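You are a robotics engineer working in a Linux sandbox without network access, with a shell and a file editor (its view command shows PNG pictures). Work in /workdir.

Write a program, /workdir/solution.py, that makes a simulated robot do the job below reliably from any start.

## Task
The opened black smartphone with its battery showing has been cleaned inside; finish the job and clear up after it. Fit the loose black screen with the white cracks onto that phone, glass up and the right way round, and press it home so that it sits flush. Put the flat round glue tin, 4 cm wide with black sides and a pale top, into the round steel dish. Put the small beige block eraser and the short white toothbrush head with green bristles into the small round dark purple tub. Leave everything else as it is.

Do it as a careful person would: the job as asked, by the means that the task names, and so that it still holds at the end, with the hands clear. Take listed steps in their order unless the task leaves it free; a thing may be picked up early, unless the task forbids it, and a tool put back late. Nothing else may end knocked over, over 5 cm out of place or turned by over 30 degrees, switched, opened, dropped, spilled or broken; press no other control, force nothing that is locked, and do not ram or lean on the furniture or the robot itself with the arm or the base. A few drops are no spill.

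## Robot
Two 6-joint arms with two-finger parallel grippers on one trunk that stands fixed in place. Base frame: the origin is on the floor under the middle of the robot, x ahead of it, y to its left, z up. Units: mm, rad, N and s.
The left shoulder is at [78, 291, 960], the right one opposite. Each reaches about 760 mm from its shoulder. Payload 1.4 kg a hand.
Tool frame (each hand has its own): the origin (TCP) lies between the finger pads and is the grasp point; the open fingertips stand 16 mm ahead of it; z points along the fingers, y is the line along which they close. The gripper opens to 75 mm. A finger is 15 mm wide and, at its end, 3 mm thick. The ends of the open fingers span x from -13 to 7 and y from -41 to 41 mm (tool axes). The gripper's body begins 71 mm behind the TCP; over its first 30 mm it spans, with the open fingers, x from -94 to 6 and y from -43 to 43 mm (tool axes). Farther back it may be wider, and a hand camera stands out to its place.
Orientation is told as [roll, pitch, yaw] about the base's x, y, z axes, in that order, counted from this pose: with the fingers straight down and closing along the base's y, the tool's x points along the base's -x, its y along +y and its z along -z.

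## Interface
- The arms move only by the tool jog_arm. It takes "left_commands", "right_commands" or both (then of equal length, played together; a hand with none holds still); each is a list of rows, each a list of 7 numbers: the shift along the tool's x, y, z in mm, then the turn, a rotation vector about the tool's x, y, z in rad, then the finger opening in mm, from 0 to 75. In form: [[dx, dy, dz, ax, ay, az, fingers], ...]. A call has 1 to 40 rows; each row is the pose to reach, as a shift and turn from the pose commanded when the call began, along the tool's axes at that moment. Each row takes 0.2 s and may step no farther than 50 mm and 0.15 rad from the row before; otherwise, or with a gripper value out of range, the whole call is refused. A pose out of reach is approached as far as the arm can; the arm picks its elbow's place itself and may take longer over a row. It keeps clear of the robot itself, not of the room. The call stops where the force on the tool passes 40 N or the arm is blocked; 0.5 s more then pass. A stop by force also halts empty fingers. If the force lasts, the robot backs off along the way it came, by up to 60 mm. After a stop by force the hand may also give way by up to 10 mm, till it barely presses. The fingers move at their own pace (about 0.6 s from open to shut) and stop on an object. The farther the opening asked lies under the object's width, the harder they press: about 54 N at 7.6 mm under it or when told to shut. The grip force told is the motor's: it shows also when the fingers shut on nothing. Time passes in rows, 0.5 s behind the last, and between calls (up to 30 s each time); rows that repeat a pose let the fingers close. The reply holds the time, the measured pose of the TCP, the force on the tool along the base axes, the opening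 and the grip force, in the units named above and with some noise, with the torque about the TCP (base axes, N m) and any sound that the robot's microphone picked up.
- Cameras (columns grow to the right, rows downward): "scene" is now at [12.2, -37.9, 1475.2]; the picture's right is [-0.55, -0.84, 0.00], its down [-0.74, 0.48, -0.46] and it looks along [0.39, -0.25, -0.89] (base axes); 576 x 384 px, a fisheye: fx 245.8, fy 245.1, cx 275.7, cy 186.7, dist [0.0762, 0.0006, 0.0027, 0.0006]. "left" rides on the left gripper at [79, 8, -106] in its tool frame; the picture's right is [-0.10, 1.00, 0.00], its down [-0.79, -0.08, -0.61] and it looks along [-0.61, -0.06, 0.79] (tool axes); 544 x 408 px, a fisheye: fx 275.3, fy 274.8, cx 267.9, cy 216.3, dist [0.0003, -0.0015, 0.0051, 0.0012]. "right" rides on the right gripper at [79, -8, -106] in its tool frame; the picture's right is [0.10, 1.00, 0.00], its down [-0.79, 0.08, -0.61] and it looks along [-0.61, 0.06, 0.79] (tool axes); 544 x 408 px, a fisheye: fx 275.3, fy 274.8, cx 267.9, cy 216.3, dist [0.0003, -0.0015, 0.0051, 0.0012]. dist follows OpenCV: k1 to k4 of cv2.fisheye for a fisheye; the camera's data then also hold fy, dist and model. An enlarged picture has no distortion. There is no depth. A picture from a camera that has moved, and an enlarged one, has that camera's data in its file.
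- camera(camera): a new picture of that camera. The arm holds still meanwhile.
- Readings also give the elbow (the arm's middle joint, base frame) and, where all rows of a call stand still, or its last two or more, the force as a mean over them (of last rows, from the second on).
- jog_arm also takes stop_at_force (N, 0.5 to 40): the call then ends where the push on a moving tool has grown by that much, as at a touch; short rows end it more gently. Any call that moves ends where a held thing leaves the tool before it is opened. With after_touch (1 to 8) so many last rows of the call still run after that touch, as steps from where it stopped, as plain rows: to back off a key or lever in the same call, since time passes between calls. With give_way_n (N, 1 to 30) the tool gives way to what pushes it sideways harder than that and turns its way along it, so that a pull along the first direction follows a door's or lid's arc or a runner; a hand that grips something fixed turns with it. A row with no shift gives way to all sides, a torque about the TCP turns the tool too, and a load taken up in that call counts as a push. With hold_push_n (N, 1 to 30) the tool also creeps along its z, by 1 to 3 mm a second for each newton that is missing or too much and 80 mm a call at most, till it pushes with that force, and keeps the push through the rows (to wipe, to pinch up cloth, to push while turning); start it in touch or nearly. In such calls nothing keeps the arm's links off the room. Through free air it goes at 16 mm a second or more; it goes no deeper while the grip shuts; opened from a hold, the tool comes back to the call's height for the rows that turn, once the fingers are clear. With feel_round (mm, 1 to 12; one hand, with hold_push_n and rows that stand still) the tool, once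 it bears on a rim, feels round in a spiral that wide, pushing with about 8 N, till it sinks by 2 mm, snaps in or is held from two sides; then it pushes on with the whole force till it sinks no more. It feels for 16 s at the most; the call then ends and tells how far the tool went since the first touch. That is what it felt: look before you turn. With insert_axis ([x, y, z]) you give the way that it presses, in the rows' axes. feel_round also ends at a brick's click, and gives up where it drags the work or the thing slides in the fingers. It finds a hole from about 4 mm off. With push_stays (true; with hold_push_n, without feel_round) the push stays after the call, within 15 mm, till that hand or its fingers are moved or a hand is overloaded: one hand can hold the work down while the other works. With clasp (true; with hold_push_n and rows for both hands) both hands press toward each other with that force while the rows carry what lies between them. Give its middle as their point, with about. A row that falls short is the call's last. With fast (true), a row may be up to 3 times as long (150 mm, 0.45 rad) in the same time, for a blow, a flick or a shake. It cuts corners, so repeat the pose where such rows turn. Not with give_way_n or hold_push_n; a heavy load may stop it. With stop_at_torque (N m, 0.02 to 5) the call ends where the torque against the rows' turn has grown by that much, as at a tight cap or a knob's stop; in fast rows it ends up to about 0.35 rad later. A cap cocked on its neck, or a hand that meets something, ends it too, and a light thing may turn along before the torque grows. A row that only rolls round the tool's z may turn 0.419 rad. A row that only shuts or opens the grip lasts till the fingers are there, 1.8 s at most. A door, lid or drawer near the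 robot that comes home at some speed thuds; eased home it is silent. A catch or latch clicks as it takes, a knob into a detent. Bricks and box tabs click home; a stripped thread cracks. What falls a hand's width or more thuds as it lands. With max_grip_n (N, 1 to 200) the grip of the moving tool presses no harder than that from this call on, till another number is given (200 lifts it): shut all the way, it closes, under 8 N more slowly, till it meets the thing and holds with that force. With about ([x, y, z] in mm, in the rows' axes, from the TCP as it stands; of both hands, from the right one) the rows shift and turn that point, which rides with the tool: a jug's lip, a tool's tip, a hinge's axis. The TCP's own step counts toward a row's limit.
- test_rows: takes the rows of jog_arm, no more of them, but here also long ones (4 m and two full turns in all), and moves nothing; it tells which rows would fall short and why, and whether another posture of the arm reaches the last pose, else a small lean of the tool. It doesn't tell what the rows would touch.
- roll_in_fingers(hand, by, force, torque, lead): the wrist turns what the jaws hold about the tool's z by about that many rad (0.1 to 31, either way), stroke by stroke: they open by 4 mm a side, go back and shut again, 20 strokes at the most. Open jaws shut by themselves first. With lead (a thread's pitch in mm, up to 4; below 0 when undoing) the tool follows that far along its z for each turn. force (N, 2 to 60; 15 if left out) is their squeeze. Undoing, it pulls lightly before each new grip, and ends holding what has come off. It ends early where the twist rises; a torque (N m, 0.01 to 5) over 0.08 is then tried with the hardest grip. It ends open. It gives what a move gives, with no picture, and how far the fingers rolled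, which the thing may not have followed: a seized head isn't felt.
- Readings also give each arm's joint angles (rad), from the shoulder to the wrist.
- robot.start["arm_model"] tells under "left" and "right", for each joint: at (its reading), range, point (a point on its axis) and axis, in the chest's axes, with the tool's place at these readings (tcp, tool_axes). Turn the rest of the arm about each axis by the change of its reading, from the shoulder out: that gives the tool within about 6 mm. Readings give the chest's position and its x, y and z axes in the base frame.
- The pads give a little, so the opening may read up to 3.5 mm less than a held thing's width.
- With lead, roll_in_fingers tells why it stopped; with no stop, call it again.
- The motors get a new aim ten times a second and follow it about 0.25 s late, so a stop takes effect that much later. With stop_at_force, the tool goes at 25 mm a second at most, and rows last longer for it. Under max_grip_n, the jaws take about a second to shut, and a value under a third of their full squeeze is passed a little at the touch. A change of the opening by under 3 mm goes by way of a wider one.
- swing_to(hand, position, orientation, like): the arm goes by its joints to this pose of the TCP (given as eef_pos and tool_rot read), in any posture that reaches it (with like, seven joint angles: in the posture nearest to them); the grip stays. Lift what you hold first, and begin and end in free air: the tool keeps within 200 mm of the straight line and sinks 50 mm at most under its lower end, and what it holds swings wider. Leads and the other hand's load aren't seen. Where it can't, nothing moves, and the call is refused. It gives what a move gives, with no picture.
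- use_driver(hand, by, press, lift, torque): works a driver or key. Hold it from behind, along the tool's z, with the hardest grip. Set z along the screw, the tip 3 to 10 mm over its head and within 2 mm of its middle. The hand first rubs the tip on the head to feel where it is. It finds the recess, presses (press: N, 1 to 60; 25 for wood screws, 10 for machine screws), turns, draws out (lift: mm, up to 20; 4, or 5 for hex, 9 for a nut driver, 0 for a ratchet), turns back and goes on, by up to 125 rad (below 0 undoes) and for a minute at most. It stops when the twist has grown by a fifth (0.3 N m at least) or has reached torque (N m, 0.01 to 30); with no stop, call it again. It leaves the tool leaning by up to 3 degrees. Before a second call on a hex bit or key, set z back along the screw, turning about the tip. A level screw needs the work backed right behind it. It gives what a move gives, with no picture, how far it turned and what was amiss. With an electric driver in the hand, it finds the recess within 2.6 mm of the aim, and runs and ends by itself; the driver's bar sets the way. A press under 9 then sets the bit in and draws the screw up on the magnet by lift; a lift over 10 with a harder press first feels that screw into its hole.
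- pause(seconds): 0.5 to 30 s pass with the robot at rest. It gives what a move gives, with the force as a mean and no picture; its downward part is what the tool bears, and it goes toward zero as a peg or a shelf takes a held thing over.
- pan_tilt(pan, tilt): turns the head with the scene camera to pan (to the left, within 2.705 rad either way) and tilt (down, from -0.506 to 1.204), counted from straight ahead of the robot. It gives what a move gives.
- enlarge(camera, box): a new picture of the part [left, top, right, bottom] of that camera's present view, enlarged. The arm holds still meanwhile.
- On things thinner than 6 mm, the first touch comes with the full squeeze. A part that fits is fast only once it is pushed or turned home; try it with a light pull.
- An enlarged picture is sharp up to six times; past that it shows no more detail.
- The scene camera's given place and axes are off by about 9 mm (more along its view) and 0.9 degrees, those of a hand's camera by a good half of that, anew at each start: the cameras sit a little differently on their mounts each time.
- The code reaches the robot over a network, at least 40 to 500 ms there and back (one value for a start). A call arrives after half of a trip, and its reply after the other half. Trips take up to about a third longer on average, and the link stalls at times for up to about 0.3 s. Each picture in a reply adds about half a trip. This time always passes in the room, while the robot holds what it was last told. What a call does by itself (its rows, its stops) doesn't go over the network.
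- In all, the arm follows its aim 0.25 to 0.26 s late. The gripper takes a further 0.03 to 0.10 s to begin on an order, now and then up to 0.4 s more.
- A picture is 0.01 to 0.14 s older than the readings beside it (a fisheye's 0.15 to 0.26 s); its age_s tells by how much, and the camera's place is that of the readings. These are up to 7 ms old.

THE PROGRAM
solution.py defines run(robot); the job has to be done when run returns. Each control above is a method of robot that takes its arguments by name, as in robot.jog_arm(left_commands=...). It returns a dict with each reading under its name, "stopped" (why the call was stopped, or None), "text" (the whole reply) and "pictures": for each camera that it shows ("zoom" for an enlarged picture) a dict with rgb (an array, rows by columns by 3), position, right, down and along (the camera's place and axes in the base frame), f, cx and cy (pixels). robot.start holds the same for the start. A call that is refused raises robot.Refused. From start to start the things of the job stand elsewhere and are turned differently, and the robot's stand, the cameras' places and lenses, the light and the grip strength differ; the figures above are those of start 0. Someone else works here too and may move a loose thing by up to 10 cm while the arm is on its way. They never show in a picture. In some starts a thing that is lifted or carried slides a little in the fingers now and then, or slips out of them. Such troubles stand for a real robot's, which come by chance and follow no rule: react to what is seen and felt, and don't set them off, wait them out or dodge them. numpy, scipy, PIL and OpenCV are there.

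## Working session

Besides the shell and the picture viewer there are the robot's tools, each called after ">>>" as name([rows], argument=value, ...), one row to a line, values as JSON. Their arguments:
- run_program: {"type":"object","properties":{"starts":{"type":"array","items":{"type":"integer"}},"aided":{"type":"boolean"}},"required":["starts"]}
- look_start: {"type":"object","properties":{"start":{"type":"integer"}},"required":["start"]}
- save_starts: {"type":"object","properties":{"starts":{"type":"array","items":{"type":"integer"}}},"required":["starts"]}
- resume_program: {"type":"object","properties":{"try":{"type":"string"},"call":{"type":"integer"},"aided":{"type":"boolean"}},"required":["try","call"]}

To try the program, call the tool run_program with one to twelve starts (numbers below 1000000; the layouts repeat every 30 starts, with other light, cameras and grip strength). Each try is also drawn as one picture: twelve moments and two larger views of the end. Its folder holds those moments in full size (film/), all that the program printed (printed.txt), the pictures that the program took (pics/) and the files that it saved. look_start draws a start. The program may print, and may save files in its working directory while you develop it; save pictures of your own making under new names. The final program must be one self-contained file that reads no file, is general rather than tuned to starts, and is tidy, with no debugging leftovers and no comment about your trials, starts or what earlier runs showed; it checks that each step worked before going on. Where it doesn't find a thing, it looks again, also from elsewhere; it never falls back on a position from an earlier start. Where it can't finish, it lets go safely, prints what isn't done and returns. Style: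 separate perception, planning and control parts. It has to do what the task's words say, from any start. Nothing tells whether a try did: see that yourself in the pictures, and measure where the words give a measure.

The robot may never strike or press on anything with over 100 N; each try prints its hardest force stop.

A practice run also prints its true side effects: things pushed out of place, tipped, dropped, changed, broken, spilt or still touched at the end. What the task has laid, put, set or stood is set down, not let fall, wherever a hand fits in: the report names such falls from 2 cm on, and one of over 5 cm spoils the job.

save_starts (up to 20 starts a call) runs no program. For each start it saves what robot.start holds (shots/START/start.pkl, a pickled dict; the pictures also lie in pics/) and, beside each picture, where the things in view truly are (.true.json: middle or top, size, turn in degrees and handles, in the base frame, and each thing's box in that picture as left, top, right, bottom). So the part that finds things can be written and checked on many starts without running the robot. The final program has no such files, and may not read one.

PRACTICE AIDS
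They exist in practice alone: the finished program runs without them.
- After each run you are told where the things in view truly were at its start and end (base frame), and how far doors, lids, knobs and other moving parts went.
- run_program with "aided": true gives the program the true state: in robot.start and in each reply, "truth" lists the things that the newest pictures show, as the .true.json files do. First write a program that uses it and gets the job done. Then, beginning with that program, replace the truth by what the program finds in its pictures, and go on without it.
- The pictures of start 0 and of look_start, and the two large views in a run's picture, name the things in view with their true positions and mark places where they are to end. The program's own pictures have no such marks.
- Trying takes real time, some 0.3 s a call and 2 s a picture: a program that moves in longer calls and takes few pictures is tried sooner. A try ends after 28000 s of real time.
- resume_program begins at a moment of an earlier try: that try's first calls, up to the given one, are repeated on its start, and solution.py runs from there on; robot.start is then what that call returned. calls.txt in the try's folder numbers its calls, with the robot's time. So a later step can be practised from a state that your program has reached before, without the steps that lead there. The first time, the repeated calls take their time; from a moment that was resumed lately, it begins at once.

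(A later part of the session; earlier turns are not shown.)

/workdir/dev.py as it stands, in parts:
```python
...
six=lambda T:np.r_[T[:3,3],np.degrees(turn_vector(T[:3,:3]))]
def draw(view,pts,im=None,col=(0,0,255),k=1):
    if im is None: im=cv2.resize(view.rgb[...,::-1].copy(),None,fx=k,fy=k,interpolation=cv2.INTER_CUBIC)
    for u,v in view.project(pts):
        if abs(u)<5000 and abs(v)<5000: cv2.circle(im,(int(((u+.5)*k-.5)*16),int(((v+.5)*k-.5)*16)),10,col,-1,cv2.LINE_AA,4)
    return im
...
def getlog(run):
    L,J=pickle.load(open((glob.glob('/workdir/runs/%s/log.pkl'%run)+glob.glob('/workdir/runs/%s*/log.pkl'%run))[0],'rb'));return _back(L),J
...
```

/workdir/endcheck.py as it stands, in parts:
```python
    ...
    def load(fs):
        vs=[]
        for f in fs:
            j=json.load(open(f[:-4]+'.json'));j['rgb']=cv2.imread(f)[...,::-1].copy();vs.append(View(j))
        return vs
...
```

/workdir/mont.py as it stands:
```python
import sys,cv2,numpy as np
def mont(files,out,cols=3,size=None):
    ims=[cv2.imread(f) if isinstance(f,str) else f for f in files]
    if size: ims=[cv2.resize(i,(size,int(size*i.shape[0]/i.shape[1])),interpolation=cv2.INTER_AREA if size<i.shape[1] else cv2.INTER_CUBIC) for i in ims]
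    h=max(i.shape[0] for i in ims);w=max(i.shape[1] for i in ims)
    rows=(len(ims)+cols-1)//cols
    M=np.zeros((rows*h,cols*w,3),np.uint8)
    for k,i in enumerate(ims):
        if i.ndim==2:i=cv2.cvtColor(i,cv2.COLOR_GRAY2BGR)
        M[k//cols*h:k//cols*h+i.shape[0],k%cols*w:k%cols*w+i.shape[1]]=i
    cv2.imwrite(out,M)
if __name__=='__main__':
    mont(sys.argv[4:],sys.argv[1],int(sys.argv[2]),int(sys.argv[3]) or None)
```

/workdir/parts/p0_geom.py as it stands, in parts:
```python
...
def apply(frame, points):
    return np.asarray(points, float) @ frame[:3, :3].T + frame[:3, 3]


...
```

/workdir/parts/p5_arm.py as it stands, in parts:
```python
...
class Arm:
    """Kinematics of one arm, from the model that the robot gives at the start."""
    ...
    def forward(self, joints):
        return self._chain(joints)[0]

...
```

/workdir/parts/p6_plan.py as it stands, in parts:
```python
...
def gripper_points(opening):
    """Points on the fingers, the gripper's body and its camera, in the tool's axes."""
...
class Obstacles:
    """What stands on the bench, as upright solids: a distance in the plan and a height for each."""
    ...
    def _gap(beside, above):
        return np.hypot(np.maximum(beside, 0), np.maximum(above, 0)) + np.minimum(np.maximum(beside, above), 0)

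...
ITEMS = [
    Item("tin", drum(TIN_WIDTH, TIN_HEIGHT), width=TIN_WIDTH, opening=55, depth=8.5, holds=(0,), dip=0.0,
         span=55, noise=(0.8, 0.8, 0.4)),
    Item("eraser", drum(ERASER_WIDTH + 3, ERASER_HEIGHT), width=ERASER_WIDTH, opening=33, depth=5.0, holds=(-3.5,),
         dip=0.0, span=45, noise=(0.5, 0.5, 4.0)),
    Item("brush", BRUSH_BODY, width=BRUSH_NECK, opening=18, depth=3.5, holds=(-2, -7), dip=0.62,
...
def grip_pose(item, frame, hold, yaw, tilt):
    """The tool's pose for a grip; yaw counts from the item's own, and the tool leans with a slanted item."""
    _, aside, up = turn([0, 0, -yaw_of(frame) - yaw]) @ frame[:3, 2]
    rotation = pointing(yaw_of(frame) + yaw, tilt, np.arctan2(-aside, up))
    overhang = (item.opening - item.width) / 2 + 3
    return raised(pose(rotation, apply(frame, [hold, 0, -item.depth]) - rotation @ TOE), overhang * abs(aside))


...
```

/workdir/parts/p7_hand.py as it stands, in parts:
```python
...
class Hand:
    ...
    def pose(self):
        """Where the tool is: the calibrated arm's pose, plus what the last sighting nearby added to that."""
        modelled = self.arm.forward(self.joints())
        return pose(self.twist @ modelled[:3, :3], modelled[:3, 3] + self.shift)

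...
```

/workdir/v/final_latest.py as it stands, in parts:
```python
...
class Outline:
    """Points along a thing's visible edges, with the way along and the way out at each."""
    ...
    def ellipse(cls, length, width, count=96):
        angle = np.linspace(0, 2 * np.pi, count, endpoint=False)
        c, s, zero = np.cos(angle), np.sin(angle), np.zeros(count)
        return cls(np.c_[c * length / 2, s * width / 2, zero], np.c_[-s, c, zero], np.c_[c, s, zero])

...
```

```bash
cd /workdir && cat parts/p8_job.py parts/x_debug.py; cat dev.py
```

```text
# ======================================================================
# Control: the job
# ======================================================================

class Head:
    """Takes sharp overview pictures of the bench; its camera's pose sets the map's frame."""

    SPOTS = [(x, y, MAT) for x in (400, 620) for y in (-200, 0, 200)]

    def __init__(self, robot):
        self.robot = robot
        robot.pan_tilt(pan=0.0, tilt=1.0)
        self.wide = View(robot.camera(camera="scene")["pictures"]["scene"])
        self.boxes = [box_round(self.wide, [spot], 50) for spot in self.SPOTS]
        self.levelled = False

    def survey(self):
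        views = [View(self.robot.enlarge(camera="scene", box=box)["pictures"]["zoom"]) for box in self.boxes]
        for view in views:
            view.pose = self.wide.pose
        if not self.levelled:
            self.level(views)
        KEEP('tiles', views)  #dbg
        survey = Survey(views)
        SURVEY(survey)  #dbg
        return survey

    def level(self, views):
        """Sets the camera's height and lean right by the phone, whose size is known and which lies flat."""
        phone = find_slabs(views, Survey.CENTRE, Survey.HALF, 12).get("phone")
        if phone is not None:
            self.wide.pose = laid_flat(phone, PHONE_TOP) @ inverse(phone) @ self.wide.pose
        for view in views:
            view.pose = self.wide.pose
        self.levelled = True


class Stowing:
    """One try at putting a small thing into its holder."""

    def __init__(self, hand, item, plan, survey, obstacles):
        self.hand, self.item, self.plan, self.survey, self.obstacles = hand, item, plan, survey, obstacles
        self.held, self.taken_at = None, None

    def run(self):
        self.take()
        try:
            self.put()
        except TROUBLE:
            if self.hand.still_holding():
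                self.put_back()
            raise

    def grip(self, frame, height=0.0):
        return raised(grip_pose(self.item, frame, self.plan.hold, self.plan.grip_yaw, self.plan.grip_tilt), height)

    def see_from_above(self):
        """The thing's pose, from a hand's picture and the survey's together."""
        item, mapped = self.item, self.survey.things[self.item.name]
        view = self.hand.located_picture(self.survey.map)
        seen = find(item.name, [view], mapped[:3, 3], item.span)
        KEEP('sight', item.name, view, self.hand.pose(), mapped, seen, (), self.hand.mount)  #dbg
        if seen is None:
            raise Halted(f"the {item.name} is not where it was")
        frame, mismatch = triangulate(seen, view.pose[:3, 3], mapped, self.survey.eyes[item.name], item.noise)
        SAY('sight', item.name, 'd', frame[:3, 3] - mapped[:3, 3], 'mis', round(mismatch, 1))  #dbg
        if mismatch > 8:
            raise Halted(f"the {item.name} has moved")
        return frame

    def see_closely(self, frame):
        """The thing's pose once more, from just over it."""
        item, view = self.item, self.hand.picture()
        seen = find(item.name, [view], frame[:3, 3], item.span, frame[2, 3])
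        KEEP('close', item.name, view, self.hand.pose(), frame, seen)  #dbg
        SAY('close: not seen' if seen is None else 'close %s' % (seen[:3, 3] - frame[:3, 3]).round(1))  #dbg
        seen = frame if seen is None else slid(seen, view.pose[:3, 3], frame[2, 3])
        if apart(seen, frame) > 10 or bare(view, seen, 4) > 0.7:
            raise Halted(f"the {item.name} has moved")
        return seen

    def see_holder(self):
        name = self.item.holder
        mapped, view = self.survey.things[name], self.hand.picture(self.held)
        seen = find(name, [view], mapped[:3, 3], 65) if name == "tub" else None
        KEEP('holder', name, view, self.hand.pose(), mapped, seen)  #dbg
        SAY('holder', name, None if seen is None else seen[:3, 3] - mapped[:3, 3])  #dbg
        if seen is not None and apart(seen, mapped) < 10:
            return between(mapped, seen, 0.5)
        if bare(view, mapped, RADII[name] - 6) > 0.25:
            raise Halted(f"the {name} has moved")
        return mapped

    def take(self):
        hand, item = self.hand, self.item
        hand.opening = item.opening
        hover = look_height(self.plan.grip_tilt)
        hand.reach_out(self.grip(self.survey.things[item.name], hover + 44))
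        frame = self.see_from_above()
        hand.move(self.grip(frame, hover), pace=12)
        frame = self.see_closely(frame)
        hand.settle(self.grip(frame, item.depth + 5), 1.5, pace=8)
        hand.move(self.grip(frame, -self.plan.deeper), pace=5, learn=0)
        hand.settle(self.grip(frame, -self.plan.deeper), 1.2, tries=4)
        KEEP('grasp', item.name, hand.picture(), hand.pose(), frame)  #dbg
        SAY('at grip', hand.miss(self.grip(frame))[:3], 'toe', apply(hand.pose(), TOE), TR(hand, item.name))  #dbg
        hand.fingers(0, force=20, rows=6)
        SAY('width', hand.width(), TR(hand, item.name))  #dbg
        if not -4.5 < hand.width() - item.width < 8:
            hand.fingers(item.opening)
            raise Halted(f"the fingers missed the {item.name}")
        self.taken_at = hand.pose()
        self.held = apply(inverse(hand.pose()) @ frame, item.body)
        self.held[:, 1] -= self.held[:, 1].mean()
        hand.leave_place()

    def carry(self, goal):
        """Carries the thing low over the bench to a pose, or to just above it."""
        points = np.vstack([gripper_points(self.item.width), self.held])
        self.hand.move(*self.obstacles.way(self.hand.pose(), goal, points), pace=18)
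        self.check_hold()

    def check_hold(self):
        if not self.hand.holding():
            raise Halted(f"the {self.item.name} has slipped out")

    def put(self):
        hand, item = self.hand, self.item
        holder = self.survey.things[item.holder]
        height = holder[2, 3] + 8 - apply(holder @ self.plan.release, self.held)[:, 2].min()
        self.carry(raised(holder @ self.plan.release, height))
        SAY('carried', apply(hand.pose(), self.held).mean(0), TR(hand, item.name))  #dbg
        release = self.see_holder() @ self.plan.release
        hand.settle(raised(release, height - 3), 1.5, pace=8, tries=3)
        self.check_hold()
        hand.move(release, pace=6, learn=0)
        hand.settle(release, 2.5, tries=2)
        KEEP('release', item.name, hand.picture(), hand.pose(), self.held)  #dbg
        SAY('lowered', hand.miss(release)[:3], apply(hand.pose(), self.held).mean(0), 'low', apply(hand.pose(), self.held)[:, 2].min(), TR(hand, item.name, item.holder))  #dbg
        hand.let_go()
        SAY('let go', TR(hand, item.name, item.holder))  #dbg

    def put_back(self):
        self.carry(self.taken_at)
        self.hand.move(raised(self.taken_at, 2), pace=5, learn=0)


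class Fitting:
    """One try at laying the screen on the phone and pressing it home."""

    # How far the screen's and the phone's poses may be off at a look.
    LOOSE = [5, 5, 4, 0.03, 0.012, 0.05], [4, 4, 3, 0.008, 0.008, 0.03]
    LIFTED = [4, 1.5, 2, 0.03, 0.06, 0.02], [3, 3, 2, 0.005, 0.005, 0.02]
    CARRIED = [0.4, 0.4, 1.5, 0.01, 0.02, 0.005], [4, 4, 2, 0.005, 0.005, 0.02]
    HOVERING = [0.3, 0.3, 0.7, 0.005, 0.01, 0.004], [1.5, 1.2, 0.7, 0.002, 0.002, 0.006]

    NARROW = 64.0

    def __init__(self, hand, end, tilt, bench_map, screen, phone):
        self.hand, self.tilt, self.map = hand, tilt, bench_map
        self.screen, self.phone = screen @ end, phone @ end
        self.held, self.taken_at = None, None
        self.snaps_before = hand.snaps

    def run(self):
        self.approach()
        if apart(self.screen, self.phone) < 2.5:
            self.press()
        if not self.home():
            self.take()
            try:
                self.lay()
            except TROUBLE:
                if self.hand.still_holding():
                    self.put_back()
                raise
            self.press()

    def home(self):
        return self.hand.snaps > self.snaps_before

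    def over(self, frame, height, along=0.0):
        return over(frame, height, along, self.tilt)

    def offset(self):
        """The screen's place and yaw as counted from the phone."""
        gap = inverse(self.phone) @ self.screen
        return np.r_[gap[:3, 3], yaw_of(gap)]

    def see(self, spreads, reaches, wide=None):
        """Looks at the screen and the phone; tells for each what share of its edge was found."""
        hand = self.hand
        if self.held is not None:
            if not hand.holding():
                raise Halted("the screen has slipped out")
            self.screen = hand.pose() @ self.held
        wide = wide or hand.picture()
        views = [wide, hand.enlarged(wide, corners(self.screen, (185, 75)))]
        frames, shares = fit_pair(views, [self.screen, self.phone], spreads, reaches)
        KEEP('see', views, hand.pose(), [self.screen, self.phone], frames, shares, self.held, spreads, reaches)  #dbg
        SAY('see', np.round(100 * np.array(shares)).astype(int), 'ds', six(inverse(self.screen) @ frames[0]), 'dp', six(inverse(self.phone) @ frames[1])[[0, 1, 2, 5]], 'rel', six(inverse(frames[1]) @ frames[0]))  #dbg
        self.screen, self.phone = (new if share > 0.4 else old for old, new, share in zip((self.screen, self.phone), frames, shares))
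        if self.held is not None:
            self.held = inverse(hand.pose()) @ self.screen
        return shares

    def approach(self):
        hand = self.hand
        hand.opening = self.NARROW
        hand.reach_out(self.over(self.screen, 60, 20))
        wide = hand.located_picture(self.map)
        screen_share, phone_share = self.see(self.LOOSE, (6, 3, 1.5, 1), wide)
        if max(screen_share, phone_share * (apart(self.screen, self.phone) < 5)) < 0.4:
            raise Halted("the screen is not where it was")

    def line_up(self):
        hand = self.hand
        hand.opening = self.NARROW
        for _ in range(3):
            hand.settle(self.over(self.screen, 6.5), 1.0, pace=10)
            if max(self.see(self.LOOSE, (5, 3, 1.5, 1))) < 0.4:
                raise Halted("the screen is not where it was")
            miss = np.abs(hand.miss(self.over(self.screen, 6.5)))
            if miss[1] < 1.2 and miss[3:].max() < 0.015:
                break

    def take(self):
        """Spreads the fingertips just over the glass, so that they find even a narrow gap at its edge, and grips it."""
        hand = self.hand
        self.line_up()
        hand.nudge(self.over(self.screen, 3.2), 0, 2)
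        hand.settle(self.over(self.screen, 0.8), (2.0, 1.2, 0.8), tries=3)
        SAY('on glass', hand.miss(self.over(self.screen, 0))[:3])  #dbg
        hand.fingers(OPEN)
        self.see(self.LIFTED, (4, 2, 1))
        for height in (-2.3, -4.5, -5.8):
            hand.nudge(self.over(self.screen, height), 0, 2)
        self.close_on_edges()
        self.taken_at = hand.pose()
        self.held = inverse(hand.pose()) @ self.screen
        self.held[1:3, 3] = 0, np.clip(self.held[2, 3], 12, 15)
        hand.rise(max(PHONE_TOP + 15 - self.screen[2, 3], 12), pace=4)

    def close_on_edges(self):
        """Shuts the fingers; where they catch the phone under the screen as well, they try again a little higher."""
        hand = self.hand
        for _ in range(5):
            SAY('closing at', hand.miss(self.over(self.screen, 0))[:3], TR(hand, 'phone', 'screen'))  #dbg
            hand.fingers(55, force=20, rows=6)
            SAY('width', hand.width())  #dbg
            if hand.width() < 66:
                break
            if hand.width() < 70.4:
                return
            depth = hand.miss(self.over(self.screen, 0))[2]
            hand.fingers(OPEN)
            hand.settle(self.over(self.screen, max(0.8 - depth, -2.0)), (1.5, 1.0, 0.4), tries=4)
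        raise Halted("the fingers missed the screen")

    def above(self, height, along=0.0):
        """The tool's pose that holds the screen's top face at a height over the phone."""
        return self.phone @ pose(None, (along, 0, height)) @ inverse(self.held)

    def lay(self):
        """Shows the camera the screen's near end, then the phone's, and lines the two up just over the rim."""
        hand = self.hand
        self.see(self.LIFTED, (5, 3, 2, 1))
        hand.move(self.above(16, -8), pace=10)
        self.see((self.LIFTED[0], self.HOVERING[1]), (5, 3, 2, 1))
        SAY('held', six(pose(DOWN) @ self.held), TR(hand, 'phone', 'screen'))  #dbg
        hand.move(self.above(12, 12), pace=6)
        if self.see(self.CARRIED, (9, 5, 2, 1))[1] < 0.5:
            raise Halted("the phone is not where it was")
        for _ in range(6):
            hand.settle(self.above(5.8, 0.4), (0.6, 0.6, 1.2), pace=4, tries=5)
            self.see(self.HOVERING, (3, 1.5, 1))
            along, across, height, yaw = self.offset()
            if abs(along - 0.3) < 0.9 and abs(across) < 0.9 and height < 7.5 and abs(yaw) < 0.012:
                break
        SAY('down', TR(hand, 'phone', 'screen'))  #dbg
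        hand.let_go()
        self.held = None
        hand.rise(10, pace=4)
        SAY('laid', TR(hand, 'phone', 'screen'))  #dbg

    def put_back(self):
        self.hand.move(raised(self.taken_at, 19), pace=10)
        self.hand.move(raised(self.taken_at, 3), pace=4, learn=0)

    def press(self):
        """Presses the glass till it snaps in; the soft arm turns each mm of aim beyond it into about a newton."""
        hand = self.hand
        hand.fingers(30.0)
        hand.move(self.over(self.phone, 10), pace=8)
        for depth in (7, 14):
            hand.move(self.over(self.phone, -depth), pace=3, learn=0)
            SAY('pressed', hand.snaps, hand.miss(self.over(self.phone, 2))[:3], hand.reply[hand.side + '_ft_force'], TR(hand, 'phone', 'screen'))  #dbg
            if self.home():
                break
        hand.rise(12, pace=6)


class Job:
    """Runs the steps, looks at the outcome of each, and tries again where it is not as wanted."""

    TRIES = 6

    def __init__(self, robot):
        self.robot, self.head, self.survey = robot, None, None
        self.hands = {side: Hand(robot, side) for side in ("left", "right")}
        self.undone = {"screen": "the screen is not pressed home on the phone"}
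        self.undone.update({item.name: f"the {item.name} is not in the {item.holder}" for item in ITEMS})

    def run(self):
        self.get_ready()
        if self.fit_screen():
            del self.undone["screen"]
        for item in ITEMS * 2:
            if item.name in self.undone and self.stow(item):
                del self.undone[item.name]

    def get_ready(self):
        """Clears the view, maps the bench, and lets each hand find its place on that map."""
        for hand in self.hands.values():
            hand.get_ready()
        self.head = Head(self.robot)
        self.survey = self.head.survey()
        for hand in self.hands.values():
            self.look_out(hand, lambda view: bool(hand.calibration.fixes))

    def arms(self):
        return {side: hand.arm for side, hand in self.hands.items() if hand.calibration.fixes}

    def look_out(self, hand, enough):
        """Takes pictures from high over the bench till one of them is enough."""
        try:
            for number, place in enumerate(lookouts(hand.arm)):
                (hand.move if number else hand.reach_out)(place)
                if enough(hand.located_picture(self.survey.map)):
                    break
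        except TROUBLE as reason:
            print("Could not look from there:", reason)
        hand.withdraw()

    def seek(self, settled):
        """Looks again with the head, then with each hand, till settled() holds; tells whether it does."""
        def enough(view):
            self.survey.add([view])
            SURVEY(self.survey)  #dbg
            return settled()

        if not settled():
            self.survey = self.head.survey()
        for side in self.arms():
            if not settled():
                self.look_out(self.hands[side], enough)
        return settled()

    def attempt(self, action):
        """Runs one try of a step, clears the view of the bench and surveys the outcome."""
        try:
            action.run()
        except TROUBLE as reason:
            print("Starting over:", reason)
            SAY('HALTED', reason)  #dbg
        action.hand.withdraw()
        self.survey = self.head.survey()

    def screen_and_phone(self, last_phone):
        """Their poses, or None; a phone that the screen has come to cover is where it was last seen."""
        screen, phone = (self.survey.things.get(name) for name in ("screen", "phone"))
        if (screen is None or phone is None) and last_phone is not None:
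            phone = last_phone if phone is None else phone
            screen = find_screen_on(self.survey.newest, phone)
        return None if screen is None or phone is None else (resting(screen, phone), phone)

    def fit_screen(self):
        phone = None
        for _ in range(self.TRIES):
            if not self.seek(lambda: self.screen_and_phone(phone) is not None):
                return False
            screen, phone = self.screen_and_phone(phone)
            plan = plan_fitting(self.arms(), screen, phone)
            SAY('PLAN screen', plan and (plan[0], plan[2]), six(screen), six(phone))  #dbg
            if plan is None:
                return False
            side, end, tilt = plan
            fitting = Fitting(self.hands[side], end, tilt, self.survey.map, screen, phone)
            self.attempt(fitting)
            if fitting.home():
                return True
            phone = laid_flat(fitting.phone @ end, PHONE_TOP)
        return False

    def stow(self, item):
        failed = []
        for tries_left in range(self.TRIES, -1, -1):
            if not self.seek(lambda: item.name in self.survey.stowed or self.survey.lies_outside(item.name)):
                return False
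            if item.name in self.survey.stowed:
                return True
            obstacles = Obstacles(self.survey, item.name)
            plan = plan_transfer(self.arms(), item, self.survey, obstacles, failed) if tries_left else None
            SAY('PLAN', item.name, plan and (plan.side, round(plan.grip_yaw, 2), plan.grip_tilt, plan.deeper))  #dbg
            if plan is None:
                return False
            self.attempt(Stowing(self.hands[plan.side], item, plan, self.survey, obstacles))
            failed.append(plan)


def run(robot):
    job = Job(robot)
    try:
        job.run()
    except TROUBLE as reason:
        print("Giving up:", reason)
        for hand in job.hands.values():
            hand.withdraw()
    print("Not done: " + "; ".join(job.undone.values()) if job.undone else "The job is done.")


import pickle
np.set_printoptions(precision=2,suppress=True,linewidth=200)
LOG=[];JOINTS=[]
def _plain(a):
    if isinstance(a,View): return {'_view':{k:(v.copy() if hasattr(v,'copy') else v) for k,v in a.__dict__.items()}}
    if isinstance(a,(list,tuple)): return [_plain(x) for x in a]
    if isinstance(a,dict): return {k:_plain(x) for k,x in a.items()}
    if isinstance(a,np.ndarray): return a.copy()
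    if isinstance(a,(str,int,float,bool,type(None),np.generic)): return a
    return None
def KEEP(*a):
    LOG.append(_plain(a))
def TRACE(h):
    r=h.reply
    JOINTS.append((h.side,h.command.copy(),h.joints(),h.sag.copy(),r[h.side+'_ft_force'],np.array(r[h.side+'_joint angles'])[h.nominal.used],h.reading(),h.nominal.forward(h.command),r[h.side+'_wrist_torque']))
    extra=[l for l in r['text'].split('\n') if not l.startswith(('clock','left_','right_','chest','head pan')) and 'joints allow' not in l]
    if extra or r['stopped']: SAY('!!',r['clock'],r['stopped'],extra)
def DUMP():
    pickle.dump((LOG,JOINTS),open('log.pkl','wb'))
def six(T): return np.r_[T[:3,3],np.degrees(turn_vector(T[:3,:3]))]
def truth(r,*names):
    return [(t['name'][-6:],t.get('centre'),t.get('yaw'),t.get('tilt'),t.get('foot_top_z')) for t in r.get('truth',[]) if t['name'] in names]

NAMES={'phone':'cracked phone','screen':'cracked screen','tin':'UV glue tin','eraser':'rubber eraser','brush':'toothbrush head','tub':'screw tub','dish':'steel parts dish'}
LINES=[];MARK=[0]
def SAY(*a):
    LINES.append(' '.join(str(np.round(x,1)) if isinstance(x,np.ndarray) else str(x) for x in a))
def TR(h,*names):
    r=h.reply
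    if 'truth' not in r: return ''
    t1=[]
    if not all(any(x['name']==NAMES[n] for x in r['truth']) for n in names): t1=h.robot.camera(camera='scene').get('truth',[])
    t={x['name']:x for x in list(h.reply.get('truth',[]))+list(t1)}
    return ' '.join('%s=%s'%(n,(t[NAMES[n]].get('centre'),t[NAMES[n]].get('yaw'),t[NAMES[n]].get('tilt'),t[NAMES[n]].get('foot_top_z')) if NAMES[n] in t else None) for n in names).replace('.0','')
def SURVEY(s):
    SAY('SURVEY',*['%s %s'%(n,np.round(np.r_[F[:3,3],np.degrees(yaw_of(F))]).astype(int)) for n,F in s.things.items()])
    SAY('  scores',*[('%s %.2f'%(k[1],k[3]) if k[0]=='find' else 'slab %s %.2f/%.2f'%tuple(k[1:])) for k in LOG[MARK[0]:] if k[0] in('find','slab')]);MARK[0]=len(LOG)
_run=run
def run(robot):
    try: _run(robot)
    finally:
        DUMP();open('say.txt','w').write('\n'.join(LINES)+'\n')
import glob,pickle,sys,time
KEPT=[]
def KEEP(*a): KEPT.append(a)
def SAY(*a): print(*a)
for _f in sorted(glob.glob('/workdir/parts/p[0-9]*.py')): exec(compile(open(_f).read(),_f,'exec'))
from mont import mont
np.set_printoptions(precision=3,suppress=True,linewidth=200)
rpy=lambda r:Rotation.from_euler('xyz',r).as_matrix()@DOWN
tool=lambda r,h:pose(rpy(r[h+'_tool_rot']),r[h+'_eef_pos'])
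six=lambda T:np.r_[T[:3,3],np.degrees(turn_vector(T[:3,:3]))]
def draw(view,pts,im=None,col=(0,0,255),k=1):
    if im is None: im=cv2.resize(view.rgb[...,::-1].copy(),None,fx=k,fy=k,interpolation=cv2.INTER_CUBIC)
    for u,v in view.project(pts):
        if abs(u)<5000 and abs(v)<5000: cv2.circle(im,(int(((u+.5)*k-.5)*16),int(((v+.5)*k-.5)*16)),10,col,-1,cv2.LINE_AA,4)
    return im
def calib(log,h):
    vs=[]
    for hh,r,z in log['fing']:
        if hh==h:
            v=View(z);v.pose=vs[0][0].pose if vs else inverse(tool(r,h))@v.pose
            if r[h+'_width']>30: vs.append((v,finger_outline(r[h+'_width'])))
    F,sh=fit_outline(vs,np.eye(4),np.array([5,5,5,.007,.007,.007]),(12,7,3,1.5,.8),brightness)
    return inverse(F)@vs[0][0].pose,sh
def box_outline(frame,eye,L,W,H,c):
    o=Outline.rectangle(L,W,c);e=apply(inverse(frame),eye)
    o.points[np.sum((e-o.points)*o.outward,1)>0,2]=-H
    return o
def _back(a):
    if isinstance(a,dict) and '_view' in a:
        v=View.__new__(View);v.__dict__.update(a['_view']);return v
    if isinstance(a,list): return [_back(x) for x in a]
    if isinstance(a,dict): return {k:_back(x) for k,x in a.items()}
    return a
def getlog(run):
    L,J=pickle.load(open((glob.glob('/workdir/runs/%s/log.pkl'%run)+glob.glob('/workdir/runs/%s*/log.pkl'%run))[0],'rb'));return _back(L),J
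def bgr(v,g=1.0):
    a=np.clip(v.rgb,0,255)[...,::-1]
    return (255*(a/255.)**g).astype(np.uint8)
```

```bash
cd /workdir && cp -r parts v/parts_ctx7 && cat runs/030_start5/say.txt | cut -c1-230 | sed -n '1,200p' | grep -n -i -A14 'PLAN eraser' | head -90; ls runs/030_start5; cat tplan.py
```

```text
57:PLAN eraser ('left', np.float64(-0.52), 0.6, 0)
58-locate 115 [-4.3 -1.9 -1.2  0.6 -0.1 -0.4]
59-  cal left [ 0.1  0.4 -0.  -2.   0.1  4.5] [-11.3  -0.1   2.6] left [-1.1 -0.6 -0.7]
60-sight eraser d [-3.6 -0.1  4.5] mis 0.6
61-close [-1.   0.1  0. ]
62-bare 0.0
63-at grip [-0.5  0.1 -0.6] toe [573.7 -10.5 772.3] eraser=([581, -5, 773], -90, 7, [767, 779])
64-width 25.0 eraser=([583, -5, 773], -105, 11, [766, 780])
65-DROP eraser [437.9  94.6 799.7]
66-LANDED eraser=([442, 103, 767], -103, 0, [763, 772])
67-HALTED dropped eraser
68-SURVEY screen [457   2 772  86] tin [651  85 774   0] eraser [439  98 772   0] brush [521 144 766 -48] tub [387 131 797   0] dish [654  79 812   0]
69-  scores eraser 0.75 eraser 0.71 slab screen 0.87/1.00 tin 0.92 eraser 0.89 brush 0.93 tub 0.60 dish 0.45 tin 0.90 in_eraser 0.02 in_brush 0.00
70:PLAN eraser ('right', np.float64(1.62), 0.7, 0)
71-locate 61 [ 2.6  0.6  0.4  0.1 -0.2  0.1]
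72-  cal right [ 0.4  0.4  0.   0.9  1.1 -4.3] [ 4.  -0.5  0.5] left [-1.1  0.1  0.1]
73-sight eraser d [-0.2  0.2  1.2] mis 1.1
74-close [ 0.8 -1.7 -0. ]
75-bare 0.0
76-at grip [3.7 6.6 1.8] toe [429.7  94.3 764.3] eraser=([438, 103, 767], -93, 0, [763, 772])
77-width 21.4 eraser=([433, 103, 767], -89, 0, [763, 772])
78-carried [382.  131.4 803.6] eraser=([389, 135, 802], -129, 9, [795, 808])
79-holder tub [-52.   5.   0.]
80-bare 0.89
81-HALTED the tub has moved
82-SURVEY screen [457   2 772  86] tin [651  85 774   0] eraser [423  97 772   0] brush [521 144 766 -48] tub [359 164 797   0] dish [654  79 812   0]
83-  scores eraser 0.90 eraser 0.90 tub 0.29 slab screen 0.87/1.00 tin 0.92 eraser 0.93 brush 0.92 tub 0.51 dish 0.45 tin 0.90 in_eraser 0.00 in_brush 0.00
84:PLAN eraser ('left', np.float64(-0.9), 0.35, 0)
85-locate 65 [ 2.1 -1.9 -0.4 -0.7 -0.5 -0.3]
86-  cal left [ 0.1  0.3 -0.  -2.1 -0.1  4.5] [-11.6   0.5   2.5] left [ 0.4  0.7 -0. ]
87-sight eraser d [-0.3 -0.1  0.5] mis 0.1
88-close [-1.2 -1.2 -0. ]
89-bare 0.0
90-at grip [0.6 0.8 0.2] toe [418.7  96.1 767.2] eraser=([425, 101, 767], -93, 0, [763, 772])
91-width 27.0 eraser=([423, 99, 768], -92, 0, [763, 772])
92-carried [356.4 160.4 811.3] eraser=([359, 164, 811], -65, 8, [804, 817])
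93-holder tub [-1.   0.5  0. ]
94-lowered [ 1.1 -0.8  1.2] [355.5 161.3 781.5] low 774.9473415710802 eraser=([359, 165, 781], -65, 8, [774, 788]) tub=([360, 167, 781], 139, 1, [765, 797])
95-let go eraser=([358, 165, 773], -65, 1, [769, 778]) tub=([360, 167, 781], 139, 1, [765, 797])
96-SURVEY screen [457   2 772  86] tin [651  85 774   0] eraser [360 163 772   0] brush [521 144 766 -48] tub [359 164 797   0] dish [654  79 812   0]
97-  scores eraser 0.92 eraser 0.89 tub 0.33 slab screen 0.87/1.00 tin 0.92 eraser 0.50 brush 0.92 tub 0.52 dish 0.45 tin 0.90 in_eraser 1.44 in_brush 0.00
98-PLAN brush ('left', 0, 0.6, 0)
calls.txt
film
film.png
log.pkl
pics
printed.txt
say.txt
solution.py
from dev import *
import multiprocessing as mp
def SAY(*a): pass
rng=np.random.default_rng(1)
CASES=[]
for run,st in (('025_start15',15),('025_start11',11),('023_start10',10),('025_start9',9)):
    L,J=getlog(run);start=pickle.load(open('shots/%d/start.pkl'%st,'rb'))
    s=Survey([k for k in L if k[0]=='tiles'][1][1])
    arms={h:Arm(start,h).adjusted(np.zeros(6),np.eye(4)) for h in('left','right')}
    CASES.append((st,s,arms))
def one(a):
    ci,ii,seed=a;rng=np.random.default_rng(seed)
    st,s,arms=CASES[ci];item=ITEMS[ii]
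    s=copy.copy(s);s.things=dict(s.things)
    for done in ITEMS[:ii]: s.things.pop(done.name,None)
    ob=Obstacles(s,item.name);f=s.things[item.name]
    while True:
        if seed%2: p=f[:2,3]+rng.normal(size=2)*40
        else: p=f[:2,3]+(s.things[item.holder][:2,3]-f[:2,3])*rng.uniform(0,1)+rng.normal(size=2)*10
        g=level(*p,f[2,3],rng.uniform(-np.pi,np.pi) if item.name=='brush' else 0)
        if ob.clearance(apply(g,item.body))>0.5 and apart(g,s.things[item.holder])>RADII[item.holder]: break
    s.things[item.name]=g;t=time.time()
    plan=plan_transfer(arms,item,s,ob,[])
    return st,item.name,six(g)[[0,1,5]].round(),plan and (plan.side,plan.grip_tilt,round(plan.merit,1)),round(float(ob.clearance(apply(g,item.body))),1),time.time()-t
with mp.Pool(2) as P: R=P.map(one,[(c,i,100*c+k) for c in range(4) for i in (2,) for k in range(30 if i==2 else 14)])
for n in("brush",):
    r=[x for x in R if x[1]==n];print(n,len(r),'none',sum(x[3] is None for x in r),'t %.1f'%np.mean([x[5] for x in r]))
    for x in r:
        if x[3] is None: print('  ',x[0],x[2],x[4])
```

```bash
cd /workdir && cat > a.py <<'E'
from dev import *
L,J=getlog('030_start5')
tiles=[k for k in L if k[0]=='tiles']
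g=[k for k in L if k[0]=='grasp']
c=[k for k in L if k[0]=='close']
for k in g: print(k[1],six(k[3]),six(k[4]))
# the right-hand eraser grasp
k=[k for k in g if k[1]=='eraser'][1];kc=[k for k in c if k[1]=='eraser'][1]
item=ITEMS[1]
goal=grip_pose(item,k[4],-3.5,1.62,0.7)
print('goal',goal)
tub=pose(None,(387,131,797))
P=apply(goal,gripper_points(33))
r=np.hypot(*(P[:,:2]-tub[:2,3]).T)
gap=Obstacles._gap(np.abs(r-31.5)-1.5,P[:,2]-798)
o=np.argsort(gap)[:8]
for i in o: print(gripper_points(33)[i],P[i],r[i],gap[i])
ims=[]
for kk in (kc,k):
    v=kc[2] if kk is kc else k[2]
    im=draw(v,apply(tub,Outline.ellipse(66,66).points),k=2)
    im=draw(v,apply(kk[3],gripper_points(33)),im=im,col=(0,255,0),k=2)
    ims.append(im)
cv2.imwrite('v/m.png',np.hstack(ims))
E
python3 a.py
```

```text
tin [464.393 142.027 782.939 -65.498 147.558  11.744] [464.197 142.118 774.038   0.      0.      0.   ]
tin [490.038 130.338 781.816 -45.538 133.735  16.353] [494.501 135.176 774.103   0.      0.      0.   ]
eraser [570.164  -8.506 788.895  37.729 141.516 -11.673] [577.064 -10.583 776.546   0.      0.      0.   ]
eraser [ 430.384   88.88   780.486 -107.97   102.859   39.779] [440.105  96.581 773.163   0.      0.      0.   ]
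eraser [418.635  96.075 784.256  70.034 144.923 -12.286] [421.705  95.332 772.547   0.      0.      0.   ]
brush [517.42  146.076 782.582  59.972 134.875 -18.476] [520.868 141.223 767.929   0.      0.    -48.   ]
brush [449.199 154.946 781.906  47.855 139.013 -14.694] [454.689 150.841 769.241   0.      0.    -38.   ]
goal [[  0.038  -0.999  -0.032 436.887]
 [ -0.764  -0.049   0.643  90.87 ]
 [ -0.644   0.     -0.765 784.266]
 [  0.      0.      0.      1.   ]]
[-14.208  18.      6.   ] [418.184 104.699 788.83 ] 40.794504892506524 7.794504892506524
[-10.725  18.     10.   ] [418.188 104.612 783.527] 40.85373926471166 7.853739264711663
[-17.223  18.      2.   ] [418.197 104.428 793.831] 40.979394187911076 7.979394187911076
[-7.762 18.    13.   ] [418.204 104.279 779.324] 41.0819253325308 8.081925332530801
[-4.8 18.  16. ] [418.221 103.946 775.121] 41.31153833803367 8.311538338033671
[-20.992  18.     -3.   ] [418.214 104.091 800.084] 41.211837563100914 8.472126282006618
[ 1.1   18.675 16.   ] [417.769  99.406 771.32 ] 44.10088672296527 11.10088672296527
[-0.381 18.806 13.   ] [417.677  98.601 774.568] 44.61827948717665 11.61827948717665
```

View /workdir/v/m.png

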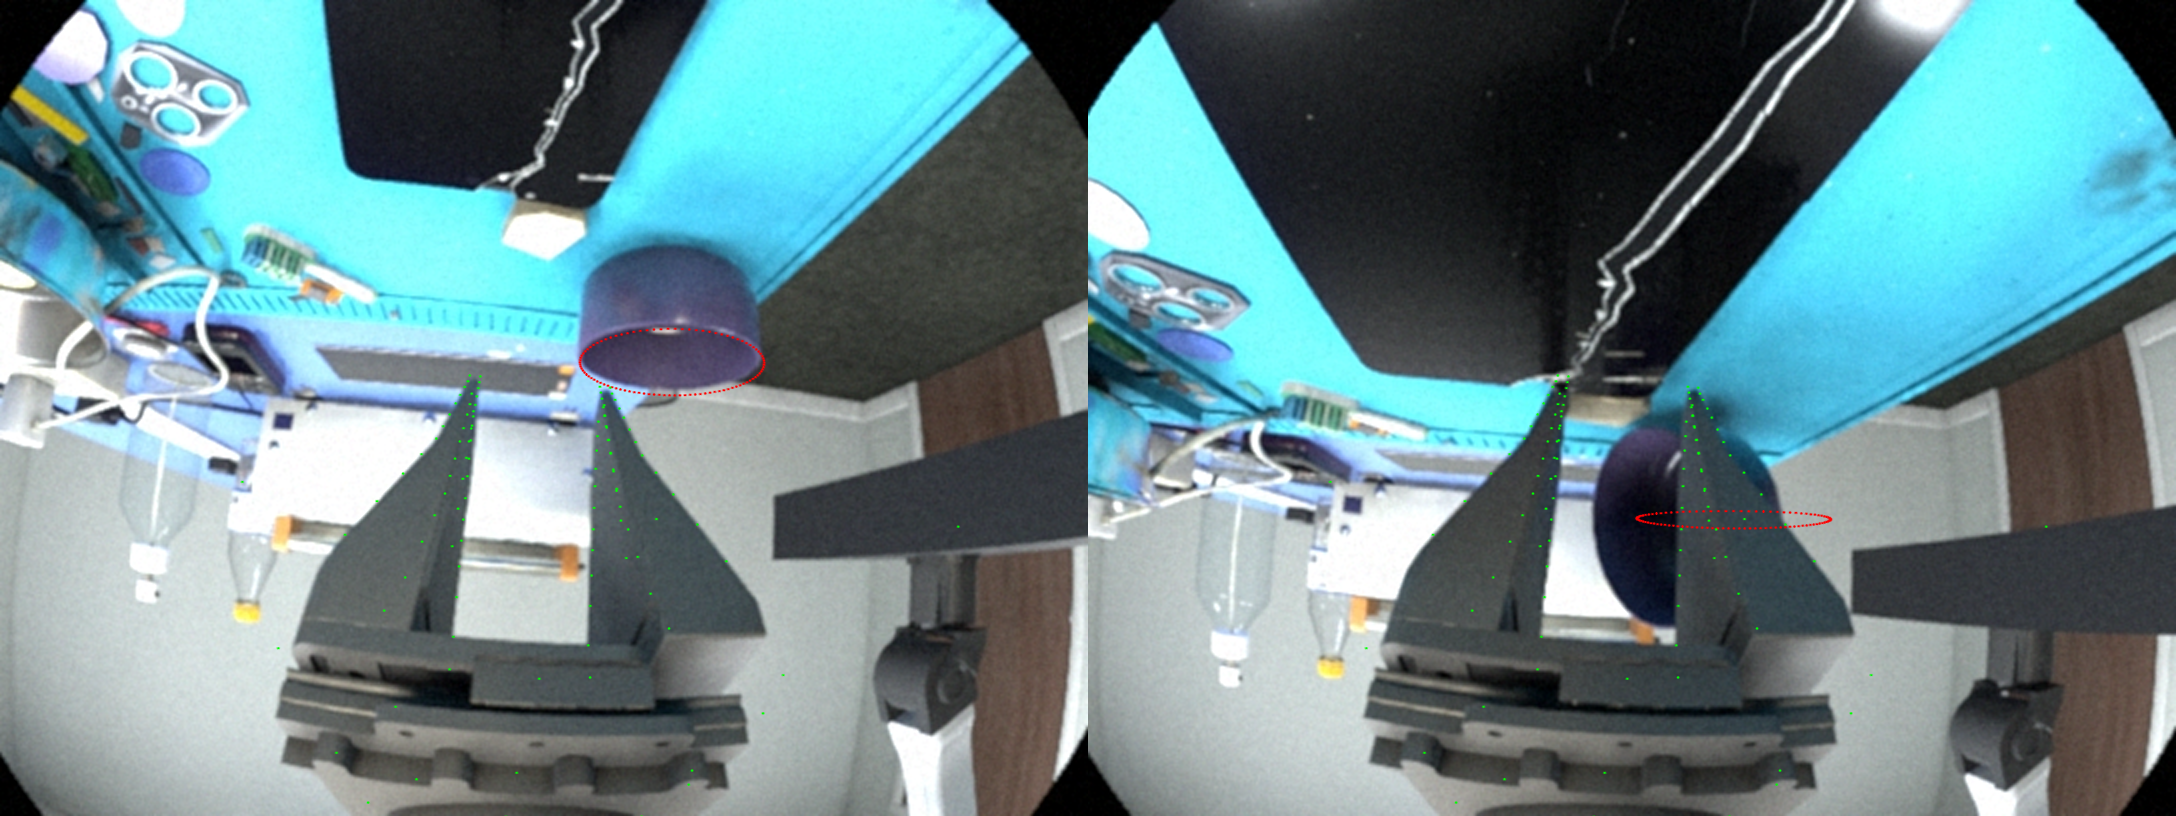

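```bash
cd /workdir && cat > a.py <<'E'
from dev import *
import os
big=[]
for run in sorted(glob.glob('runs/02[89]_start*')+glob.glob('runs/030_start*')):
    L,J=pickle.load(open(run+'/log.pkl','rb'))
    st=pickle.load(open('shots/0/start.pkl','rb'))
    arms={h:Arm(st,h) for h in('left','right')}
    # streaks of calls in which the tool stays far from the command less sag
    ms=[]
    for side,cmd,j,sag,f,*_ in J:
        a=arms[side];ms.append(np.linalg.norm(a.forward(cmd-sag)[:3,3]-a.forward(j)[:3,3]))
    sags=np.array([x[3] for x in J])
    print(run[5:],'sag max',(1000*np.abs(sags).max(0)).round().astype(int),'miss95 %.1f max %.1f'%(np.percentile(ms,95),max(ms)))
E
python3 a.py
```

```text
028_start30 sag max [ 5 10  8  7  4  3] miss95 11.4 max 18.3
028_start31 sag max [ 3 11  7 10  3  2] miss95 10.3 max 15.5
028_start32 sag max [1 6 6 7 5 4] miss95 9.9 max 13.1
028_start33 sag max [4 6 8 7 4 3] miss95 10.3 max 13.9
028_start34 sag max [3 5 8 7 5 4] miss95 9.9 max 14.3
028_start35 sag max [5 8 9 7 6 4] miss95 10.4 max 16.2
028_start36 sag max [2 5 6 6 6 4] miss95 10.0 max 14.0
028_start37 sag max [2 7 7 8 4 3] miss95 10.8 max 12.5
029_start38 sag max [2 5 7 7 4 6] miss95 8.8 max 12.5
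029_start39 sag max [3 8 8 7 4 4] miss95 9.5 max 12.9
029_start40 sag max [ 4  5 10 10  5  5] miss95 10.0 max 15.7
029_start41 sag max [ 3  8 11  6  4  5] miss95 11.7 max 14.2
029_start42 sag max [ 3  7 10  7  5  4] miss95 11.2 max 14.0
029_start43 sag max [5 8 9 7 3 3] miss95 10.7 max 77.8
029_start44 sag max [ 4  6 19 12  3  5] miss95 12.2 max 15.1
029_start45 sag max [3 6 7 6 3 4] miss95 9.5 max 13.8
029_start46 sag max [4 7 9 7 7 5] miss95 12.4 max 19.6
029_start47 sag max [4 5 5 7 6 3] miss95 9.9 max 14.3
029_start48 sag max [4 9 5 8 4 4] miss95 10.1 max 13.8
029_start49 sag max [ 6  7  9 11  4  3] miss95 9.5 max 13.9
030_start0 sag max [17 31 15 10 17  7] miss95 19.2 max 56.4
030_start13 sag max [4 6 7 7 5 5] miss95 9.9 max 13.9
030_start2 sag max [ 7  7 11 10  5  3] miss95 11.3 max 15.2
030_start25 sag max [ 3  8  8 12  5  4] miss95 12.6 max 15.0
030_start4 sag max [4 6 5 7 6 4] miss95 10.6 max 13.2
030_start5 sag max [ 8 13 20 16  7  8] miss95 21.8 max 25.6
030_start7 sag max [ 5 10 10  5  4  5] miss95 12.2 max 19.3
030_start8 sag max [ 5  9 10  7  5  5] miss95 9.8 max 19.2
```

```bash
cd /workdir && grep -n -A200 'PLAN tin' runs/030_start0/say.txt | grep -v -E '  cal|locate|scores|^[0-9]+-bare' | cut -c1-210 | head -48; cat runs/030_start0/printed.txt
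```

```text
30:PLAN tin ('left', np.float64(0.54), 0.35, 0)
33-sight tin d [0.1 0.2 0. ] mis 0.3
34-close [0.7 0.2 0. ]
36-at grip [-0.2 -0.3 -1. ] toe [458.2 101.9 766.5] tin=([465, 95, 768], -90, 0, [763, 774])
37-width 40.8 tin=([465, 95, 768], -90, 0, [763, 774])
38-!! 186.9 stopped in row 14 (left hand): the held thing left the tool; the commanded pose is now the measured one ['stopped in row 14 (left hand): the held thing left the tool; the commanded pose is now the m
39-HALTED stopped in row 14 (left hand): the held thing left the tool; the commanded pose is now the measured one
40-SURVEY screen [452 -37 772  87] tin [549  60 774   0] eraser [577 -49 772   0] brush [513 104 766 -42] tub [378 101 797   0] dish [648  42 812   0]
42:PLAN tin ('left', np.float64(-0.45), 0.6, 0)
45-sight tin d [ 0.7 -1.   0.2] mis 1.6
46-close [0.1 0.1 0. ]
48-at grip [-4.2  0.2  0.3] toe [553.9  57.7 767.9] tin=([557, 53, 769], -109, 2, [763, 776])
49-width 40.5 tin=([557, 55, 769], -110, 2, [763, 776])
50-!! 241.4 stopped in row 10 (left hand): the held thing left the tool; the commanded pose is now the measured one ['stopped in row 10 (left hand): the held thing left the tool; the commanded pose is now the m
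51-HALTED stopped in row 10 (left hand): the held thing left the tool; the commanded pose is now the measured one
52-SURVEY screen [452 -37 772  87] eraser [577 -49 772   0] brush [508 108 766 -42] tub [378 101 797   0] dish [648  42 812   0]
54-SURVEY screen [452 -37 772  87] eraser [577 -49 772   0] brush [508 108 766 -42] tub [378 101 797   0] dish [648  42 812   0]
58-SURVEY screen [452 -37 772  87] eraser [577 -49 772   0] brush [508 108 766 -42] tub [378 101 797   0] dish [648  42 812   0]
62-SURVEY screen [452 -37 772  87] eraser [577 -49 772   0] brush [508 108 766 -42] tub [378 101 797   0] dish [648  42 812   0]
66-SURVEY screen [452 -37 772  87] eraser [577 -49 772   0] brush [508 108 766 -42] tub [378 101 797   0] dish [648  42 812   0]
70-SURVEY screen [452 -37 772  87] eraser [577 -49 772   0] brush [508 108 766 -42] tub [378 101 797   0] dish [648  42 812   0]
74-SURVEY screen [452 -37 772  87] eraser [577 -49 772   0] brush [508 108 766 -42] tub [378 101 797   0] dish [648  42 812   0]
78-SURVEY screen [452 -37 772  87] eraser [577 -49 772   0] brush [508 108 766 -42] tub [378 101 797   0] dish [648  42 812   0]
80-PLAN eraser ('right', np.float64(0.43), 0.5, 0)
83-sight eraser d [-4.2  0.6  5.8] mis 0.8
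84-close [ 0.  -0.5  0. ]
86-at grip [ 0.3  0.4 -0.7] toe [568.4 -48.9 773.3] eraser=([581, -55, 773], -90, 7, [767, 779])
87-width 25.8 eraser=([583, -55, 773], -90, 6, [767, 779])
88-DROP eraser [426.5  69.1 809.8]
89-LANDED eraser=([441, 65, 767], -79, 0, [763, 772])
90-HALTED dropped eraser
91-SURVEY screen [452 -37 772  87] eraser [433  71 772   0] brush [508 108 766 -42] tub [378 101 797   0] dish [648  42 812   0]
93-PLAN eraser ('right', np.float64(1.95), 0.7, 0)
95-sight eraser d [ 1.2  1.3 -0.3] mis 3.2
96-close [-0.  0. -0.]
98-at grip [ -4.8 -15.6  -5. ] toe [445.6  78.8 773.7] eraser=([439, 65, 767], -80, 0, [763, 772])
99-width 0.0 eraser=([439, 66, 767], -80, 0, [763, 772])
100-HALTED the fingers missed the eraser
101-SURVEY screen [452 -37 772  87] eraser [430  72 772   0] brush [508 108 766 -42] tub [373 104 797   0] dish [648  42 812   0]
103-PLAN eraser ('left', np.float64(-1.35), 0.2, 1)
106-sight eraser d [ 0.1 -0.  -0.1] mis 0.0
107-close [0.  1.5 0. ]
109-at grip [0.5 0.6 1.1] toe [427.6  74.1 765.7] eraser=([438, 66, 767], -80, 0, [763, 772])
110-width 21.1 eraser=([435, 66, 768], -73, 0, [763, 772])
111-carried [371.8 100.1 811.5] eraser=([380, 95, 810], -27, 8, [804, 817])
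112-holder tub [-1.8  0.8  0. ]
113-lowered [0.5 0.8 0.2] [370.2 102.3 789.4] low 782.9854138652671 eraser=([379, 96, 788], -27, 8, [782, 795]) tub=([379, 100, 781], 12, 0, [765, 797])
114-let go eraser=([379, 96, 773], -27, 0, [769, 778]) tub=([379, 100, 781], 12, 0, [765, 797])
Starting over: stopped in row 14 (left hand): the held thing left the tool; the commanded pose is now the measured one
Starting over: stopped in row 10 (left hand): the held thing left the tool; the commanded pose is now the measured one
Starting over: dropped eraser
Starting over: the fingers missed the eraser
Starting over: dropped brush
Starting over: stopped in row 9 (left hand): the held thing left the tool; the commanded pose is now the measured one
Starting over: the fingers missed the brush
Not done: the tin is not in the dish
```

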